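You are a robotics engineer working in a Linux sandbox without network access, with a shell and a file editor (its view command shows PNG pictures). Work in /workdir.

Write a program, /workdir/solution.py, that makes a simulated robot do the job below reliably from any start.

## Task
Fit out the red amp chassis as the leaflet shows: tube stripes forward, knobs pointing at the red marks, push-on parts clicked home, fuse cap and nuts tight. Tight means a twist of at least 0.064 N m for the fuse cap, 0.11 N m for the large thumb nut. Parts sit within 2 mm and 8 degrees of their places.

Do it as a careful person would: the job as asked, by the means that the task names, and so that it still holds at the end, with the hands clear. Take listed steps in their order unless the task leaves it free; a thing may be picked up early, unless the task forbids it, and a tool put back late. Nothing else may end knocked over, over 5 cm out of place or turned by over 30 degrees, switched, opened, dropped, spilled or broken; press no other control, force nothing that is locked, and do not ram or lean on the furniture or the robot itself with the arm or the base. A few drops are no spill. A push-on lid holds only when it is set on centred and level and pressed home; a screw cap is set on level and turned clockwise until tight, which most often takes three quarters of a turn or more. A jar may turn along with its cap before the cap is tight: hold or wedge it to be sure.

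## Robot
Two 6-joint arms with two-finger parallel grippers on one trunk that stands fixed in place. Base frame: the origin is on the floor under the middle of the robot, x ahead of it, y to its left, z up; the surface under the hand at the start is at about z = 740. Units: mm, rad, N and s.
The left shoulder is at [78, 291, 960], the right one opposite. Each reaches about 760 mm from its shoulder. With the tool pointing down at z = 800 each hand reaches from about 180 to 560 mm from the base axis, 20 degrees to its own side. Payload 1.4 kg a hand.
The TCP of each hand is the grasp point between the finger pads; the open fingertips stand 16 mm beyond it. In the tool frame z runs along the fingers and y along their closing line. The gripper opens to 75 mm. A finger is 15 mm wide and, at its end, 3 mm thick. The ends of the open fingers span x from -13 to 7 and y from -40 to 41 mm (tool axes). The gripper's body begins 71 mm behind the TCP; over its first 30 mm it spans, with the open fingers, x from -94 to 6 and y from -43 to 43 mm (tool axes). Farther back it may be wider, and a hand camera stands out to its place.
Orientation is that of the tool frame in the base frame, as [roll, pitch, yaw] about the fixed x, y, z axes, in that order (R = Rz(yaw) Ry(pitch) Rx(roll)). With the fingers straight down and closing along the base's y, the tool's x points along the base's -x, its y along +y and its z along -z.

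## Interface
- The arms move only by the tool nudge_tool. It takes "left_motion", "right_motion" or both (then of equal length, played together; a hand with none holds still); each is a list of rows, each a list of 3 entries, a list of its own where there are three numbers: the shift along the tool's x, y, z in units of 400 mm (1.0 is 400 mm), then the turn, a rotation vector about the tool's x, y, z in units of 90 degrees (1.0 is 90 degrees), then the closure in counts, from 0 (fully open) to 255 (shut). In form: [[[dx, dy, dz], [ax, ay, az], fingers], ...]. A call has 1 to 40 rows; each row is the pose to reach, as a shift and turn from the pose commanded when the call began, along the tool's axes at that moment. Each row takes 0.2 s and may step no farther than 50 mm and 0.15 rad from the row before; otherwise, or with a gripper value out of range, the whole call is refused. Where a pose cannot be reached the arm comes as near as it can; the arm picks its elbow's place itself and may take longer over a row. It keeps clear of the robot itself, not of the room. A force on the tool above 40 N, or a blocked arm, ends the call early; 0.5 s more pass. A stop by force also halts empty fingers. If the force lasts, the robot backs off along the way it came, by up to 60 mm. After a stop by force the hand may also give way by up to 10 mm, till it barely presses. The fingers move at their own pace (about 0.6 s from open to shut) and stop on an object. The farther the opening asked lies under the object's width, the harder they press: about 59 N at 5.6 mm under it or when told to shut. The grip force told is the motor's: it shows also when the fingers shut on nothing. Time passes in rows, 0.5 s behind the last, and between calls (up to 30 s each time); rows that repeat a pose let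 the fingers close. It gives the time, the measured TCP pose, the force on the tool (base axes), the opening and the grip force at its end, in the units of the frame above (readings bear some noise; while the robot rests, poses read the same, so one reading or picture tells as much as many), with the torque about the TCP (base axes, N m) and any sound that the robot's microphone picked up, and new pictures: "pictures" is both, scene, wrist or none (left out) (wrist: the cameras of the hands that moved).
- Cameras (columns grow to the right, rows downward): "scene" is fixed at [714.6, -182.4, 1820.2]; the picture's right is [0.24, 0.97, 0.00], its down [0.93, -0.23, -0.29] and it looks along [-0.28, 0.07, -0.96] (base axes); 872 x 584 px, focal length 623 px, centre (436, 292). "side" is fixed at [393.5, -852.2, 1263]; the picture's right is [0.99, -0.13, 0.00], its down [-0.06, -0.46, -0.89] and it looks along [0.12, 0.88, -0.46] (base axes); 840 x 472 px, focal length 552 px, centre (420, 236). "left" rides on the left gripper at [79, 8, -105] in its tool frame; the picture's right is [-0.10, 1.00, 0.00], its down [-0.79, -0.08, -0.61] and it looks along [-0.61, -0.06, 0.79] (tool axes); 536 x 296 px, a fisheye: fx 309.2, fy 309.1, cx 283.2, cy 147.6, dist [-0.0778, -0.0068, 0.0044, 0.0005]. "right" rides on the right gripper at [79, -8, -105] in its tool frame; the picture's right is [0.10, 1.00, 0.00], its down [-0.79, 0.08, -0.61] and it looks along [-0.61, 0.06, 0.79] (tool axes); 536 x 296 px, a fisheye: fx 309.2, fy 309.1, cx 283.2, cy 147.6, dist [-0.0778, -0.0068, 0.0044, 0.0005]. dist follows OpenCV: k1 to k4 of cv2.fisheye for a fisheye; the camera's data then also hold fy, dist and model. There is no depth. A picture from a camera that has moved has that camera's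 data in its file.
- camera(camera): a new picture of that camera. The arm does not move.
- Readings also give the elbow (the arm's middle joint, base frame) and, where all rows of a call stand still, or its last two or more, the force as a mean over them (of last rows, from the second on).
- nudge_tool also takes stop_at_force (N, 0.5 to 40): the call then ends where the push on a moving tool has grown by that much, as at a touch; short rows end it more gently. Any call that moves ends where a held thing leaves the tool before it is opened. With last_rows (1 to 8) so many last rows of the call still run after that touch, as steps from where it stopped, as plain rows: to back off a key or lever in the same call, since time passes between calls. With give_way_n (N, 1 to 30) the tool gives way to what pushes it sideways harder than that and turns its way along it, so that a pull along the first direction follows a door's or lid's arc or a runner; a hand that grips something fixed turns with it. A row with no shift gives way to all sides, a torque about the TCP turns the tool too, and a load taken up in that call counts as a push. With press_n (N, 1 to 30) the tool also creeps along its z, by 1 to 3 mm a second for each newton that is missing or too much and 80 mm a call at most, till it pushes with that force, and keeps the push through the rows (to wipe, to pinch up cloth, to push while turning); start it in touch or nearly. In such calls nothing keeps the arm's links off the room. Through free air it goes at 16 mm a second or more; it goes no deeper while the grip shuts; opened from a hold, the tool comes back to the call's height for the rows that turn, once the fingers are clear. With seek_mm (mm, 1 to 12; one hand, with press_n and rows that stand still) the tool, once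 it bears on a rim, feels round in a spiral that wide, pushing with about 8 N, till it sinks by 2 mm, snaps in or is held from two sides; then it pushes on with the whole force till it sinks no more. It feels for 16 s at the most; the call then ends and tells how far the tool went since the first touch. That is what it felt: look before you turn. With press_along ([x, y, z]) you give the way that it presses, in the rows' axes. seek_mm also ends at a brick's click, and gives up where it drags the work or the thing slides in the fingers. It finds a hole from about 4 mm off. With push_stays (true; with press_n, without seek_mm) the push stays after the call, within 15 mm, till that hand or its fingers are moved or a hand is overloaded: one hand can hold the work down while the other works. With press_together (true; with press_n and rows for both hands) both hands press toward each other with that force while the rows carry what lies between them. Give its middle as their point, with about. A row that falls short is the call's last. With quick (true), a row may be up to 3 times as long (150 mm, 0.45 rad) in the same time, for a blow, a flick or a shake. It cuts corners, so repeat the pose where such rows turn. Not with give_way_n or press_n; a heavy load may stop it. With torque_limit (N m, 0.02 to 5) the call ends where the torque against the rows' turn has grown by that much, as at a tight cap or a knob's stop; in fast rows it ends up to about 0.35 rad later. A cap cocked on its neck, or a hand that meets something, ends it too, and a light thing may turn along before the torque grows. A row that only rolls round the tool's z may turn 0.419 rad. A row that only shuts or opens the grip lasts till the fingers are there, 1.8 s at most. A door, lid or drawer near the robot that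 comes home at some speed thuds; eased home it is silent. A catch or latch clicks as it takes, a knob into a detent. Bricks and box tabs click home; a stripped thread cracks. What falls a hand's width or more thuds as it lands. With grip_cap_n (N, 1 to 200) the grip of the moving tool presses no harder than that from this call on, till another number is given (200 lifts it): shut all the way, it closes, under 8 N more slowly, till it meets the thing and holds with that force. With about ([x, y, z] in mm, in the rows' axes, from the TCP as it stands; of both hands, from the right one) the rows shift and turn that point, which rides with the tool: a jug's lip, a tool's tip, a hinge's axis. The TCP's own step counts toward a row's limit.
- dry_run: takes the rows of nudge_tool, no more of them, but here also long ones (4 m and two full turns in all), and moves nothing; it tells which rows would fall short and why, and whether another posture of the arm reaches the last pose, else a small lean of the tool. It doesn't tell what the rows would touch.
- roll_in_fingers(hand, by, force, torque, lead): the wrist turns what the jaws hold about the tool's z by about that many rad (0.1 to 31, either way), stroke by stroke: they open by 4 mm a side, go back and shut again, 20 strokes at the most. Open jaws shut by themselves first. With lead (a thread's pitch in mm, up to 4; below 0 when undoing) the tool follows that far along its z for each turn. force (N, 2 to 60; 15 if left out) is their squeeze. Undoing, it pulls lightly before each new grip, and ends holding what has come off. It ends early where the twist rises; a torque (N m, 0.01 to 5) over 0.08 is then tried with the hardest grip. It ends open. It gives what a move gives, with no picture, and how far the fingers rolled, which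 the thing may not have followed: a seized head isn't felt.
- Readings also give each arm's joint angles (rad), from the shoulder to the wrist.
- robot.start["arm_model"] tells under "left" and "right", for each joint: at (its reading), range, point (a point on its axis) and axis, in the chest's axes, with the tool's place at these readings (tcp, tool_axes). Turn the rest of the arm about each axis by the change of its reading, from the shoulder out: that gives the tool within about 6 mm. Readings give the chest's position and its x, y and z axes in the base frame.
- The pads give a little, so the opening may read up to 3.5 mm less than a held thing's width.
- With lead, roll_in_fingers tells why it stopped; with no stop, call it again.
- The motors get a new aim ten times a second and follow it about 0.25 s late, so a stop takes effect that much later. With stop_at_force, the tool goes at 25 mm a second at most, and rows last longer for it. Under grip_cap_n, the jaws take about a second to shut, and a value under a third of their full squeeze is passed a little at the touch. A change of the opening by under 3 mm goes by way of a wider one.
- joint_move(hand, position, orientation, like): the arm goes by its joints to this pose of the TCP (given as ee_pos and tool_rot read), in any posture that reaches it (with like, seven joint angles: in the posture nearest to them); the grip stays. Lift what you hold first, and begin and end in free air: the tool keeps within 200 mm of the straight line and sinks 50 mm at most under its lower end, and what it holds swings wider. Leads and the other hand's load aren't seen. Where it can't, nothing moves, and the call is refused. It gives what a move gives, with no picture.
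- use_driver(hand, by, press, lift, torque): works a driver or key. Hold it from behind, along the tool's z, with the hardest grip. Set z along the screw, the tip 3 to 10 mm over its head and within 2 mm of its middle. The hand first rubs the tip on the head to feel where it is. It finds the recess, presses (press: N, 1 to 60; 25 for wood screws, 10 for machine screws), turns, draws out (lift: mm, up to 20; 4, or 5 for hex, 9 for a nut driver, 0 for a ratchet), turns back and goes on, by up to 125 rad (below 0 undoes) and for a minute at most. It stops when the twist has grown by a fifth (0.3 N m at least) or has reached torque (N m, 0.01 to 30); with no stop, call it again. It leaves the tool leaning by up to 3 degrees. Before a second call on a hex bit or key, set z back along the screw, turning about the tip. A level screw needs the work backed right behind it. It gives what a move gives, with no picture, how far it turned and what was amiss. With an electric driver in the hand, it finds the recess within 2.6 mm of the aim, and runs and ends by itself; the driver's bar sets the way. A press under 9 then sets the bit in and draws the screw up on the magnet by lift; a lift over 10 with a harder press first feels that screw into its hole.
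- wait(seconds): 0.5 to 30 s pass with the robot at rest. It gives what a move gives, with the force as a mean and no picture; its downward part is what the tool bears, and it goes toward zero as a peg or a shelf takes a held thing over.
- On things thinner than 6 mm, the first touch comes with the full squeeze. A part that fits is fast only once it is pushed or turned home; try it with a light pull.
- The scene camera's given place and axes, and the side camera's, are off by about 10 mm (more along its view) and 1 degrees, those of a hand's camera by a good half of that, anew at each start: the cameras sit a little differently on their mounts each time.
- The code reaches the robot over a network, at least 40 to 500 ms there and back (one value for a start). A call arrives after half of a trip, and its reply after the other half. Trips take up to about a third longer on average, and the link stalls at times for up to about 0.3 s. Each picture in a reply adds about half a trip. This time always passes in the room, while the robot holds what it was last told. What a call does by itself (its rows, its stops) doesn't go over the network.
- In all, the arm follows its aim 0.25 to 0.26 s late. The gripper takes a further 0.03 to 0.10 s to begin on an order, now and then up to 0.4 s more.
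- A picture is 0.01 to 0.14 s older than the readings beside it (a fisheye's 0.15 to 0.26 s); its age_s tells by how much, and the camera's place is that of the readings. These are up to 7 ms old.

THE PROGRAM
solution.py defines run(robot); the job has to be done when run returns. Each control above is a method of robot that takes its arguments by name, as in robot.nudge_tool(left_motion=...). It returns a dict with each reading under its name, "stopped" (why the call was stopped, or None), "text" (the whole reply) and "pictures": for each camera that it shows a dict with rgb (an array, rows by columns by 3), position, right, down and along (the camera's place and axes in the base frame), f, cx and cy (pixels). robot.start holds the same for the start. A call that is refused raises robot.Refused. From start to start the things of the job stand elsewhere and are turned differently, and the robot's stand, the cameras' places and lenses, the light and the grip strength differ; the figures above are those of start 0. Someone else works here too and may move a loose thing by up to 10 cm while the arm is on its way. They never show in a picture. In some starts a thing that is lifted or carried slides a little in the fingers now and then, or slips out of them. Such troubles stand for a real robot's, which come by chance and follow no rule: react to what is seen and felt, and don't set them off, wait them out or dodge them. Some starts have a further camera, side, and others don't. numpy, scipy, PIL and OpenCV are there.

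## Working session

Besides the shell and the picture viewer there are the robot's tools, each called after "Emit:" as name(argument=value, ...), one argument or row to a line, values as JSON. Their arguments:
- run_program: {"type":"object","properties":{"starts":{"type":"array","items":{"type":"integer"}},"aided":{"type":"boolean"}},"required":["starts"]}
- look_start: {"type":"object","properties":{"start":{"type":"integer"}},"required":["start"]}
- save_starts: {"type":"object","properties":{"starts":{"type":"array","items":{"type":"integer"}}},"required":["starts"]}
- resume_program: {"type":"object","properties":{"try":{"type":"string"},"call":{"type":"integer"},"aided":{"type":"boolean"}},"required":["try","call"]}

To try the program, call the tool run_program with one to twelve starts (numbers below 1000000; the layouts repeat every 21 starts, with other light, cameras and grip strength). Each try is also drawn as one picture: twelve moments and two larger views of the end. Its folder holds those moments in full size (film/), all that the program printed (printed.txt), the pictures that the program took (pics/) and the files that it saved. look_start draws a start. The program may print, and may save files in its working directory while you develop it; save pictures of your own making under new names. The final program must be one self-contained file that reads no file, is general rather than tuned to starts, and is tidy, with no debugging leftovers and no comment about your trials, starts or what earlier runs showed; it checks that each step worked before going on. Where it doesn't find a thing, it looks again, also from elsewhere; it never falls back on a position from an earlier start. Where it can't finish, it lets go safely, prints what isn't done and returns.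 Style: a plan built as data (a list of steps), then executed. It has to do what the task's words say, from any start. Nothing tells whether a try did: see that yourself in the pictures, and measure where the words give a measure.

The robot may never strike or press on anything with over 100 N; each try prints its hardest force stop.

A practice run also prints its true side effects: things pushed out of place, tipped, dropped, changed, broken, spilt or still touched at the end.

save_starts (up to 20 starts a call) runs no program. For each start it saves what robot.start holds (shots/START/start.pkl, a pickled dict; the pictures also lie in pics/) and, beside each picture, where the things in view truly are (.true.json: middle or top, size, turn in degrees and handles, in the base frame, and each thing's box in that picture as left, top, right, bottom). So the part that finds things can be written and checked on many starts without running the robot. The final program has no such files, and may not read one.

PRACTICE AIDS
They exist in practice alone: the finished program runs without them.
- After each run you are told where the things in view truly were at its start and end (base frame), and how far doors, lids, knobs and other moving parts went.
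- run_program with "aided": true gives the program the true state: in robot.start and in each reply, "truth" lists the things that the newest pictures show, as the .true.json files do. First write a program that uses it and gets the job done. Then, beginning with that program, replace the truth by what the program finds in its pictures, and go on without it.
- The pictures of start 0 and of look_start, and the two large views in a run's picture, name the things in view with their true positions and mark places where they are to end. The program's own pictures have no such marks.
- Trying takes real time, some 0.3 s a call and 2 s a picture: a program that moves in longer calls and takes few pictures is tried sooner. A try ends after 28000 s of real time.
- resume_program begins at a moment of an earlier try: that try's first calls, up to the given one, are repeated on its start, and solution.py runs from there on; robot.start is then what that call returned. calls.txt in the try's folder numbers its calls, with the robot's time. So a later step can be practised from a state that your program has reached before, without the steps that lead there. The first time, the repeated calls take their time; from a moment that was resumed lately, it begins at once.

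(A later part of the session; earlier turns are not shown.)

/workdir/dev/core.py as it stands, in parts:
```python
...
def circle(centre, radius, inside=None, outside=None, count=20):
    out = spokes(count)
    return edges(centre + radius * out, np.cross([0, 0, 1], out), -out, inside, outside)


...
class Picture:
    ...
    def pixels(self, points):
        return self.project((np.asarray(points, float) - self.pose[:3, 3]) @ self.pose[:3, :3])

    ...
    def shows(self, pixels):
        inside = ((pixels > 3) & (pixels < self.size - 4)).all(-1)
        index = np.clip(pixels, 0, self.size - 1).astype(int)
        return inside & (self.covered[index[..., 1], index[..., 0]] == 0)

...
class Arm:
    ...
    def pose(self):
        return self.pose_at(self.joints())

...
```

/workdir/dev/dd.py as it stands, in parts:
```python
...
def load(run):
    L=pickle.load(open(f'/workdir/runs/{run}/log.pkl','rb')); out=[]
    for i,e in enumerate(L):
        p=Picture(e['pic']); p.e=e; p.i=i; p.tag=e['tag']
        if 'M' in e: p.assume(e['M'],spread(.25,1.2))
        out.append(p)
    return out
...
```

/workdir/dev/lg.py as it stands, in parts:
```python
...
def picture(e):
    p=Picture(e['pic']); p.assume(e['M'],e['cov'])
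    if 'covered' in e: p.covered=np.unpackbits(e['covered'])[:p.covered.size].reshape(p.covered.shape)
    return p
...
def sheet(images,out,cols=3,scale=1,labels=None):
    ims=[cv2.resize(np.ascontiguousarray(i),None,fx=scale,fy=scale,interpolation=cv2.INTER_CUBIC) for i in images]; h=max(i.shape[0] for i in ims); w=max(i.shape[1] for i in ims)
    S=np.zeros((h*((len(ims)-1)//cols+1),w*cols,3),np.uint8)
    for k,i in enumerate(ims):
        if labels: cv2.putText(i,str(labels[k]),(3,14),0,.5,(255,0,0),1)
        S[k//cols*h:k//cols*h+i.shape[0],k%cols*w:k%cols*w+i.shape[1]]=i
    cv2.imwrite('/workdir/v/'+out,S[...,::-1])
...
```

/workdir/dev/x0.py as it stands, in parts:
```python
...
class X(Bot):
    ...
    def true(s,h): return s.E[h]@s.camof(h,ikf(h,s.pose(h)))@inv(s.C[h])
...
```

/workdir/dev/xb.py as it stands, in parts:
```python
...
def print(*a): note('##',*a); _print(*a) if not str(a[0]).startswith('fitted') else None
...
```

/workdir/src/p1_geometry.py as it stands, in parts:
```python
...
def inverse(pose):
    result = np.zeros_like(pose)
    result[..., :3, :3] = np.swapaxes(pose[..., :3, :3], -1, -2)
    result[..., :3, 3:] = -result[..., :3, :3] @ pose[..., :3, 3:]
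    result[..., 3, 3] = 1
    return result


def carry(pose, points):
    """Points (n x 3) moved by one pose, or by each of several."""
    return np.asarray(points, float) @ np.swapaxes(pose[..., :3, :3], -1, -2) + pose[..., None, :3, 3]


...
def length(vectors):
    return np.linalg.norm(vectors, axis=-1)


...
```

View /workdir/v/t13_137.png

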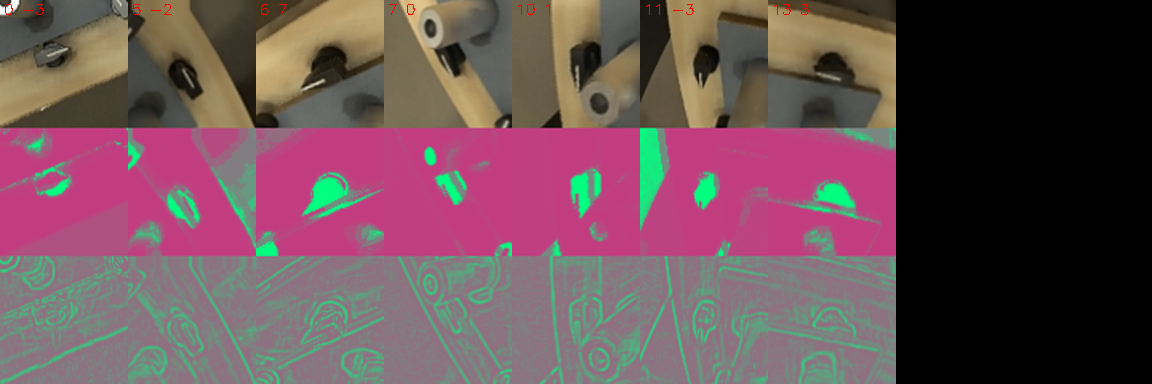

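```bash
cd /workdir; sed -n '/^225 /,/^236 /p' runs/025_start281/moves.txt | cut -c1-200; grep -A8 "^ 224 .*plan pick" runs/025_start281/trace.txt | cut -c1-200; python3 - <<'E'
import json,glob
T=json.load(open(glob.glob('/workdir/shots/8/pics/*scene.true.json')[0]))
T=T if isinstance(T,list) else T.get('things',T)
for t in T:
    if 'chassis' in t['name'] or 'jewel' in t['name']: print(t)
E
for s in 134 155 260; do python3 - <<E
import pickle,glob
E=pickle.load(open(glob.glob('/workdir/dev/bench/s_*_$s.pkl')[0],'rb')); print([e for e in E if 'base' in e][-1]['base'][:2,3])
E
done; cd dev; cat > t20.py <<'E'
from b1 import *
ims=[]
E=pickle.load(open('bench/s_08_260.pkl','rb'))+[e for d in pickle.load(open('bench/i_08_260.pkl','rb')) for e in d[2]]; place=np.array([100,-166,775.]); C=[]
for e in E:
    p=picture(e); c=p.pixels(place[None])[0]
    if p.fisheye and p.shows(c[None])[0] and carry(inverse(p.pose),[place])[0,2]>0: C.append((length(p.pose[:3,3]-place),e['i'],p,c,e['chassis']))
for d,i,p,c,ch in sorted(C,key=lambda x:x[0])[:6]:
    im=cv2.resize(cv2.getRectSubPix(p.rgb,(160,160),tuple(map(float,c))),None,fx=2,fy=2,interpolation=cv2.INTER_CUBIC)
    pts=carry(ch,[(95,y,z) for y in range(-170,0,8) for z in (749,806)]+[(x,-170,z) for x in range(0,95,8) for z in (749,806)]+[(95,-170,z) for z in range(749,806,6)])
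    for q in (p.pixels(pts)-c)*2+159.5: cv2.circle(im,tuple(int(v) for v in q),1,(0,255,255),-1)
    ims.append(im)
sheet(ims,'t.png',3,1)
E
python3 t20.py
```

```text
225 592 r pick/go/open_to rows1 pos[608.5, -317.2, 880.5] F[-2.5, 0.6, -1.2] T[-0.01, 0.01, 0.01] open27.3 grip0  
226 599 r pick/go/follow rows30 pos[662.9, -187.8, 844.9] F[-5.1, -0.4, 0.5] T[-0.01, 0.02, -0.02] open27.3 grip0  
227 602 r pick/settle/shake rows9 pos[661.9, -189.1, 845.5] F[-2.8, -0.1, -0.5] T[0.03, -0.04, 0.05] open27.3 grip0  
229 605 r pick/slide/follow rows8 pos[689.4, -173.3, 775.7] F[7.8, 1.1, 0.0] T[-0.03, 0.11, 0.03] open27.3 grip0  
230 608 r pick/settle/shake rows9 pos[690.2, -173.4, 776.9] F[7.5, 1.2, 0.1] T[-0.01, 0.1, 0.01] open27.3 grip0  
231 611 r pick/settle/shake rows9 pos[688.8, -172.8, 775.1] F[-4.9, -1.1, 1.5] T[0.03, 0.05, 0.05] open27.3 grip0  
232 613 r pick/settle/shake rows9 pos[690.2, -173.1, 775.5] F[3.5, 0.6, 1.3] T[0.04, 0.09, 0.0] open27.3 grip0  
233 614 r pick/settle/synchronise rows0 pos[691.7, -173.8, 775.1] F[-3.0, 0.0, 1.3] T[-0.02, -0.01, -0.02] open27.3 grip0  
234 622 r go_to_best/go/follow rows32 pos[609.9, -319.6, 878.4] F[-3.7, 0.9, -0.4] T[-0.03, 0.06, -0.03] open27.3 grip0  
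235 623 r go_to_best/go/open_to rows1 pos[612.8, -319.1, 876.9] F[3.8, -1.2, 1.5] T[0.03, 0.02, 0.03] open75.0 grip0  
237 627 r go_to_best/go/follow rows9 pos[597.8, -227.1, 878.2] F[8.5, 1.7, 0.3] T[-0.03, -0.06, 0.01] open75.0 grip0  
240 633 r go_to_best/go/follow rows9 pos[611.9, -318.1, 879.1] F[-4.1, 1.0, -0.7] T[-0.02, -0.08, -0.02] open75.0 grip0  
242 636 r go_to_best/go/follow rows9 pos[598.3, -226.1, 878.0] F[-7.0, -0.4, -0.9] T[0.01, -0.05, -0.03] open75.0 grip0  
245 642 r go_to_best/go/follow rows9 pos[610.9, -318.1, 878.7] F[-10.1, 2.3, -1.1] T[-0.06, -0.05, -0.01] open75.0 grip0  
247 646 r go_to_best/go/follow rows9 pos[597.9, -225.7, 879.0] F[7.5, -0.4, 0.1] T[-0.03, 0.04, 0.06] open75.0 grip0  
249 650 r pick/go/open_to rows1 pos[597.9, -225.2, 880.2] F[1.0, 0.3, -0.3] T[0.02, 0.0, 0.03] open27.0 grip0  
250 656 r pick/go/follow rows25 pos[661.7, -191.6, 846.4] F[-4.0, -0.6, 0.1] T[-0.01, 0.02, 0.03] open27.0 grip0  
251 659 r pick/settle/shake rows9 pos[660.7, -189.1, 843.6] F[-2.4, 0.3, 0.4] T[0.01, -0.03, 0.03] open27.0 grip0  
253 663 r pick/slide/follow rows8 pos[686.6, -172.8, 777.6] F[-6.0, -1.6, 1.5] T[0.06, 0.03, 0.05] open27.0 grip0  
254 665 r pick/settle/shake rows9 pos[688.0, -172.4, 777.5] F[10.2, 0.5, -1.2] T[0.01, 0.12, 0.05] open27.0 grip0  
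255 668 r pick/settle/shake rows9 pos[687.8, -172.6, 776.3] F[4.5, 1.3, 0.6] T[0.02, 0.06, 0.0] open27.0 grip0  
256 671 r pick/settle/shake rows9 pos[687.7, -172.7, 776.1] F[1.0, 0.1, 1.1] T[0.01, 0.02, 0.01] open27.0 grip0  
257 672 r pick/settle/synchronise rows0 pos[688.3, -173.9, 776.3] F[-9.8, -1.6, 1.5] T[0.01, -0.04, 0.0] open27.1 grip0  
258 679 r go_to_best/go/follow rows32 pos[609.7, -319.6, 879.3] F[-4.5, 1.6, 0.0] T[0.0, 0.03, -0.01] open27.1 grip0  
259 681 r go_to_best/go/open_to rows1 pos[610.8, -319.1, 879.0] F[-0.3, 0.9, 0.1] T[0.03, 0.0, 0.0] open74.8 grip0  
261 684 r go_to_best/go/follow rows9 pos[567.1, -244.9, 906.3] F[2.7, -0.6, 0.9] T[-0.01, 0.03, 0.03] open74.8 grip0  
264 690 r go_to_best/go/follow rows5 pos[589.5, -231.5, 924.6] F[-5.7, -0.3, -2.6] T[-0.01, -0.06, 0.01] open74.8 grip0  
267 694 r go_to_best/go/follow rows9 pos[609.0, -317.9, 878.8] F[-1.7, 0.5, -0.2] T[-0.03, 0.02, -0.07] open74.8 grip0  
269 699 r go_to_best/go/follow rows9 pos[596.8, -226.3, 879.0] F[-8.2, -1.7, -1.7] T[-0.01, -0.03, 0.06] open74.8 grip0  
272 703 r go_to_best/go/follow rows9 pos[610.3, -318.4, 878.4] F[-4.4, 1.3, -0.1] T[-0.02, 0.02, -0.02] open74.8 grip0  
274 707 r go_to_best/go/follow rows1 pos[610.5, -319.7, 879.2] F[-9.1, 3.5, -0.3] T[0.0, -0.03, -0.04] open74.8 grip0  
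276 711 r go_to_best/go/follow rows12 pos[507.1, -222.4, 852.8] F[0.5, -1.0, 1.7] T[-0.02, 0.03, 0.04] open74.8 grip0  
278 723 r go_to_best/go/follow rows11 pos[569.7, -242.7, 907.5] F[1.7, 0.2, 1.8] T[0.01, 0.04, -0.05] open74.8 grip0  
280 726 r go_to_best/go/follow rows9 pos[611.4, -316.0, 878.1] F[-3.8, 1.5, -0.5] T[0.0, 0.01, -0.06] open74.8 grip0  
282 730 r go_to_best/go/follow rows1 pos[611.0, -319.8, 881.0] F[5.6, -0.1, 0.7] T[0.01, 0.0, -0.02] open74.8 grip0  
284 734 r go_to_best/go/follow rows12 pos[507.2, -223.3, 853.2] F[-0.2, -1.0, 1.4] T[0.0, 0.06, -0.01] open74.8 grip0  
286 745 r go_to_best/go/follow rows11 pos[568.9, -244.8, 906.8] F[3.2, 0.3, 1.2] T[0.01, 0.05, -0.05] open74.8 grip0  
288 748 r go_to_best/go/follow rows9 pos[610.4, -317.2, 878.3] F[-3.8, 1.3, -1.5] T[0.01, -0.01, -0.04] open74.8 grip0  
290 752 r go_to_best/go/follow rows1 pos[610.5, -319.8, 879.1] F[-5.5, 1.8, -1.5] T[-0.04, -0.05, -0.02] open74.8 grip0  
292 755 r go_to_best/go/follow rows9 pos[597.4, -227.0, 878.9] F[-6.5, -1.8, -1.6] T[0.07, -0.08, 0.04] open74.8 grip0  
294 761 r go_to_best/go/follow rows9 pos[610.6, -319.3, 878.5] F[-10.4, 2.7, -1.0] T[-0.07, -0.03, -0.04] open74.8 grip0  
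296 764 r go_to_best/go/follow rows9 pos[597.8, -226.6, 878.3] F[3.5, 0.3, 1.0] T[-0.01, -0.01, 0.01] open74.8 grip0  
298 769 r go_to_best/go/follow rows9 pos[609.3, -319.1, 878.4] F[-3.3, 1.3, -0.1] T[-0.06, -0.01, -0.07] open74.8 grip0  
300 771 r go_to_best/go/follow rows1 pos[610.1, -319.4, 878.5] F[-4.0, 0.6, -0.3] T[0.01, -0.01, -0.03] open74.8 grip0  
302 775 r go_to_best/go/follow rows1 pos[610.4, -317.1, 876.7] F[0.9, -0.8, 0.7] T[-0.01, 0.01, -0.02] open74.8 grip0  
304 778 r go_to_best/go/follow rows9 pos[567.4, -246.5, 906.4] F[7.8, 0.6, 1.6] T[-0.06, 0.05, 0.0] open74.8 grip0  
307 784 r go_to_best/go/follow rows9 pos[609.5, -319.3, 878.6] F[-4.0, 1.8, -0.4] T[-0.03, -0.02, -0.02] open74.8 grip0  
309 787 r go_to_best/go/follow rows9 pos[567.0, -245.5, 905.6] F[3.6, 0.7, 0.4] T[0.01, 0.06, 0.05] open74.8 grip0  
311 791 r go_to_best/go/follow rows4 pos[598.5, -225.2, 880.4] F[-5.9, 0.1, -1.2] T[0.0, 0.0, 0.0] open74.8 grip0  
313 794 r go_to_best/go/follow rows9 pos[609.9, -319.4, 878.3] F[-5.8, 2.7, -1.1] T[-0.03, -0.02, -0.07] open74.8 grip0  
315 798 r go_to_best/go/follow rows1 pos[610.7, -320.4, 878.9] F[-9.8, 3.4, -1.7] T[-0.06, -0.04, -0.07] open74.8 grip0  
317 802 r go_to_best/go/follow rows9 pos[597.3, -227.2, 878.8] F[-8.8, -0.9, -2.2] T[0.02, -0.07, 0.07] open74.8 grip0  
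319 807 r go_to_best/go/follow rows9 pos[610.4, -319.7, 877.8] F[-2.4, 1.2, 0.0] T[-0.03, 0.02, -0.05] open74.8 grip0  
321 811 r go_to_best/go/follow rows12 pos[507.2, -223.0, 852.9] F[1.0, -0.9, 0.1] T[-0.05, 0.04, 0.03] open74.8 grip0  
323 817 r go_to_best/go/follow rows11 pos[569.1, -243.0, 906.5] F[1.1, 0.9, 0.7] T[-0.02, 0.01, -0.02] open74.8 grip0  
325 820 r go_to_best/go/follow rows9 pos[611.6, -316.7, 877.6] F[6.9, -0.9, 0.6] T[0.0, 0.07, -0.06] open74.8 grip0  
329 824 r go_to_best/go/follow rows1 pos[611.4, -320.6, 878.3] F[-10.4, 3.5, -1.1] T[-0.07, -0.04, -0.01] open74.8 grip0  
331 828 r go_to_best/go/follow rows9 pos[598.9, -226.9, 878.7] F[0.3, -0.2, -0.2] T[-0.01, -0.03, 0.06] open74.8 grip0  
333 832 r go_to_best/go/follow rows9 pos[610.8, -319.8, 879.6] F[1.2, 0.5, 0.7] T[-0.05, 0.08, -0.03] open74.8 grip0  
335 836 r go_to_best/go/follow rows9 pos[597.8, -226.9, 878.6] F[2.6, 0.4, 0.7] T[0.0, 0.04, 0.01] open74.8 grip0  
337 841 r go_to_best/go/follow rows9 pos[610.9, -319.2, 879.4] F[-1.4, 0.8, -0.5] T[-0.03, 0.0, -0.04] open74.8 grip0  
339 845 r go_to_best/go/follow rows9 pos[597.9, -226.0, 879.0] F[3.6, 0.6, 0.5] T[-0.03, 0.05, 0.01] open74.8 grip0  
341 850 r go_to_best/go/follow rows9 pos[610.9, -319.0, 878.6] F[-2.9, 1.0, -1.2] T[0.02, -0.02, -0.06] open74.8 grip0  
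343 854 r go_to_best/go/follow rows12 pos[507.6, -223.1, 852.7] F[-0.1, 0.5, 1.6] T[0.0, 0.04, 0.03] open74.8 grip0  
345 860 r go_to_best/go/follow rows11 pos[568.9, -243.7, 907.5] F[-1.9, -0.2, 0.0] T[-0.04, 0.07, -0.01] open74.8 grip0  
347 863 r go_to_best/go/follow rows9 pos[611.2, -316.1, 879.0] F[1.0, -1.3, 0.5] T[0.0, 0.02, 0.01] open74.8 grip0  
349 872 r park/go/follow rows24 pos[119.2, -539.0, 1008.7] F[0.4, -1.7, 1.7] T[-0.01, -0.03, 0.03] open74.8 grip0  
350 877 l go_to_best/go/follow rows21 pos[523.1, 254.9, 802.4] F[0.0, 0.9, 1.2] T[0.02, 0.03, 0.03] open75.0 grip0  
352 885 l go_to_best/go/follow rows29 pos[505.3, 280.9, 799.3] F[-0.9, 0.0, 1.0] T[-0.02, 0.02, 0.01] open75.0 grip0  
354 888 l pick/go/open_to rows1 pos[504.1, 281.2, 796.6] F[-2.6, 1.2, 0.3] T[-0.02, 0.01, -0.01] open42.2 grip0  
355 892 l pick/go/follow rows13 pos[503.4, 248.2, 810.7] F[-2.8, 0.9, 1.3] T[0.01, -0.02, 0.03] open42.2 grip0  
356 894 l pick/settle/shake rows9 pos[503.1, 248.1, 810.4] F[-0.6, 0.7, 0.0] T[-0.03, 0.01, -0.01] open42.2 grip0  
358 897 l pick/slide/follow rows4 pos[509.4, 261.1, 771.8] F[0.0, 0.0, 0.8] T[-0.02, 0.05, 0.05] open42.2 grip0  
359 900 l pick/settle/shake rows9 pos[510.3, 262.1, 771.9] F[-0.9, -0.1, -0.4] T[0.02, -0.02, -0.02] open42.2 grip0  
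360 902 l pick/settle/shake rows9 pos[511.5, 261.1, 772.3] F[-3.8, 1.0, -0.6] T[0.0, -0.02, -0.05] open42.2 grip0  
361 905 l pick/settle/shake rows9 pos[511.2, 261.4, 772.7] F[0.4, 0.2, 0.2] T[-0.02, 0.01, -0.02] open42.2 grip0  
362 906 l fit/pick/shut rows3 pos[512.0, 261.6, 773.4] F[-1.6, 0.1, -0.5] T[-0.03, -0.07, -0.03] open29.9 grip50  
363 908 l lifts/rise/follow rows3 pos[511.1, 260.9, 803.3] F[0.1, 0.5, -2.3] T[-0.06, 0.01, -0.02] open29.9 grip50  
364 916 l hover/go/follow rows37 pos[491.6, 107.2, 858.9] F[0.3, -0.1, 1.0] T[0.0, 0.02, 0.04] open29.9 grip50  
365 919 l hover/settle/shake rows9 pos[491.4, 107.6, 859.3] F[-3.0, 1.2, -0.6] T[0.01, -0.01, 0.01] open29.9 grip50  
367 921 l insert/slide/follow rows2 pos[491.4, 108.8, 850.2] F[0.8, -0.1, 0.3] T[-0.02, 0.04, 0.01] open29.9 grip51  
368 924 l insert/settle/shake rows9 pos[490.1, 109.2, 847.8] F[-3.9, 1.3, -0.2] T[-0.03, -0.05, -0.05] open29.9 grip50  
369 926 l insert/settle/shake rows9 pos[492.1, 109.0, 850.1] F[-0.3, 0.0, 0.0] T[0.01, 0.03, -0.02] open29.9 grip50  
371 928 l probe/slide/follow rows1 pos[492.4, 109.3, 850.6] F[-1.6, 0.0, -0.3] T[0.0, 0.03, 0.01] open29.9 grip50  
372 930 l insert/probe/dip rows8 pos[493.1, 108.5, 837.5] F[4.0, -2.0, 0.7] T[0.05, 0.05, -0.01] open29.9 grip50  
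373 932 l click/slide/follow rows2 pos[492.8, 108.3, 832.7] F[3.1, -0.2, 2.3] T[0.04, 0.04, 0.02] open29.9 grip50  
374 933 l click/push_home/press rows2 pos[492.5, 108.7, 830.8] F[0.4, -0.2, 5.0] T[-0.06, -0.1, 0.05] open29.9 grip50 ['heard: snap'] 
375 934 l fit/click/push_home rows1 pos[492.9, 109.2, 831.3] F[-6.4, 1.5, -0.3] T[-0.06, -0.07, 0.01] open29.9 grip50  
376 935 l click/release/relax rows1 pos[493.0, 108.9, 831.6] F[-4.9, 0.7, -1.5] T[-0.11, -0.21, 0.03] open29.9 grip50  
377 937 l release/let_go/open_to rows1 pos[492.9, 108.2, 831.7] F[0.1, 0.0, -0.6] T[0.01, 0.01, -0.02] open52.1 grip0  
378 939 l let_go/slide/follow rows4 pos[495.7, 115.0, 871.9] F[3.6, -1.9, -0.1] T[-0.01, -0.09, 0.0] open52.1 grip0  
380 944 l go_to_best/go/follow rows21 pos[496.5, 105.0, 862.0] F[-0.3, 0.7, 1.4] T[0.01, 0.08, -0.02] open52.1 grip0  
381 946 l go_to_best/go/open_to rows1 pos[496.1, 105.2, 859.9] F[0.0, -0.3, 0.8] T[0.03, 0.03, -0.01] open74.9 grip0  
383 952 l park/go/follow rows22 pos[128.1, 522.1, 1008.2] F[0.6, -0.2, -0.6] T[-0.01, 0.03, 0.02] open74.9 grip0  
 224  587s plan pick right cost 44.1 final False width 20 FETCH grasp at [-3.7 -6.6 21.9] pick pitch 37
 227  602s    settled pick 0.2deg [-0.2  0.6 -0.8]
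 228  602s   pic 82 right fit/pick moved 0.2deg 0.5mm hand [ 0.1 -0.8  0. ] chassis [ 0.1 -0. ] 0.0
 228  602s     near fit jewel score 9.6 [-0.  -0.1 -0.5] [ 0.8 -0.3 -0.1]
 228  602s     refined fit jewel[ 126.4 -166.3  749.1] t0 y-24 | true-est [-0.4  0.3 -0.1] t0 y-137
 229  605s    slid pick [-6.3  1.2 -5.8]
 233  614s ## pilot jewel: the hand is held off its place
 236  623s   pic 83 right inspect/look_closely moved 0.1deg 1.4mm hand [-0.1  1.5  0. ] chassis [ 0.1 -0.1] 0.0
 239  627s   pic 85 right inspect/look_closely moved 0.1deg 1.2mm hand [ 0.3 -1.2 -0. ] chassis [ 0.1 -0. ] 0.0
{'name': 'amp chassis', 'centre': [560.0, -5.0, 841.0], 'size': [340.0, 190.0, 184.0], 'yaw': -90.0, 'tilt': 0, 'foot_top_z': [749.0, 933.0], 'box': [391, 174, 624, 353]}
{'name': 'green pilot jewel', 'centre': [686.0, -171.0, 749.0], 'size': [17.0, 17.0, 19.0], 'yaw': 133.0, 'tilt': 0, 'foot_top_z': [740.0, 759.0], 'box': [616, 236, 626, 244]}
[-565.31408297    7.69634671]
[-562.19919403    1.6876277 ]
[-563.01005807    6.78512498]
```

View /workdir/v/t.png

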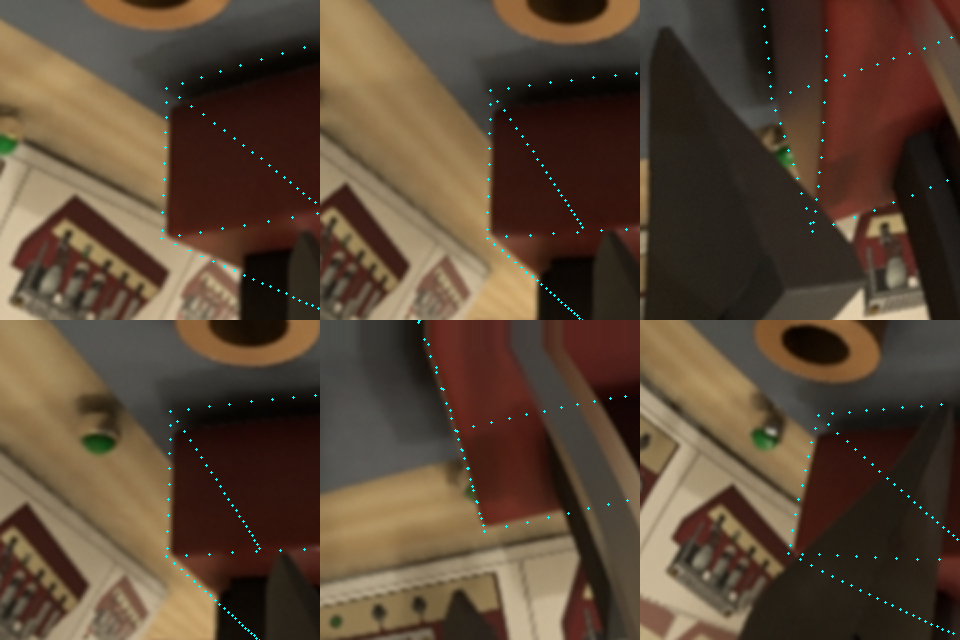

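```bash
cd /workdir && wc -l src/*.py && ls dev tools
```

```text
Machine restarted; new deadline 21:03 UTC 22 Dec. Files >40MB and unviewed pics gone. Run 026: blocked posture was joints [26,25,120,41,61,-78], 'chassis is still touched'
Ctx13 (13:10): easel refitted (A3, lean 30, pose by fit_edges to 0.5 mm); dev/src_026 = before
   203 src/p1_geometry.py
   233 src/p2_pictures.py
   289 src/p3_shapes.py
   243 src/p4_world.py
   268 src/p5_arm.py
   308 src/p6_planning.py
   341 src/p7_finding.py
   313 src/p8_looking.py
   406 src/p9_fitting.py
  2604 total
dev:
__pycache__
an1.py
an10.py
an11.py
an12.py
an13.py
an14.py
an15.py
an2.py
an20.py
an21.py
an22.py
an3.py
an8.py
an8b.py
b1.py
b2.py
b3.py
b4.py
b5.py
b6.py
b7.py
ba1.py
ba2.py
ba3.py
bench
cache
core.py
dd.py
de.py
dv.py
e0.py
easels.pkl
g0.py
k0.py
lg.py
m0.py
m1.py
mkbench.py
mock.py
o1.py
o10.py
o11.py
o12.py
o13.py
o2.py
o3.py
o4.py
o5.py
o6.py
o7.py
o8.py
o9.py
ov.py
rp.py
s1.py
src_015
src_016
src_017
src_020
src_024
src_026
t1.py
t10.py
t11.py
t12.py
t13.py
t14.py
t15.py
t16.py
t17.py
t18.py
t19.py
t2.py
t20.py
t3.py
t4.py
t5.py
t6.py
t7.py
t8.py
t9.py
u1.py
u2.py
u3.py
x0.py
x10.py
x11.py
x12.py
x13.py
x14.py
x15.py
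x16.py
x17.py
x9.py
xa.py
xb.py

tools:
__pycache__
build.py
crop.py
ed.py
ins.py
last.sh
lay.py
mont.py
pics.py
sheet.py
strokes.py
tr.sh
truth.py
```

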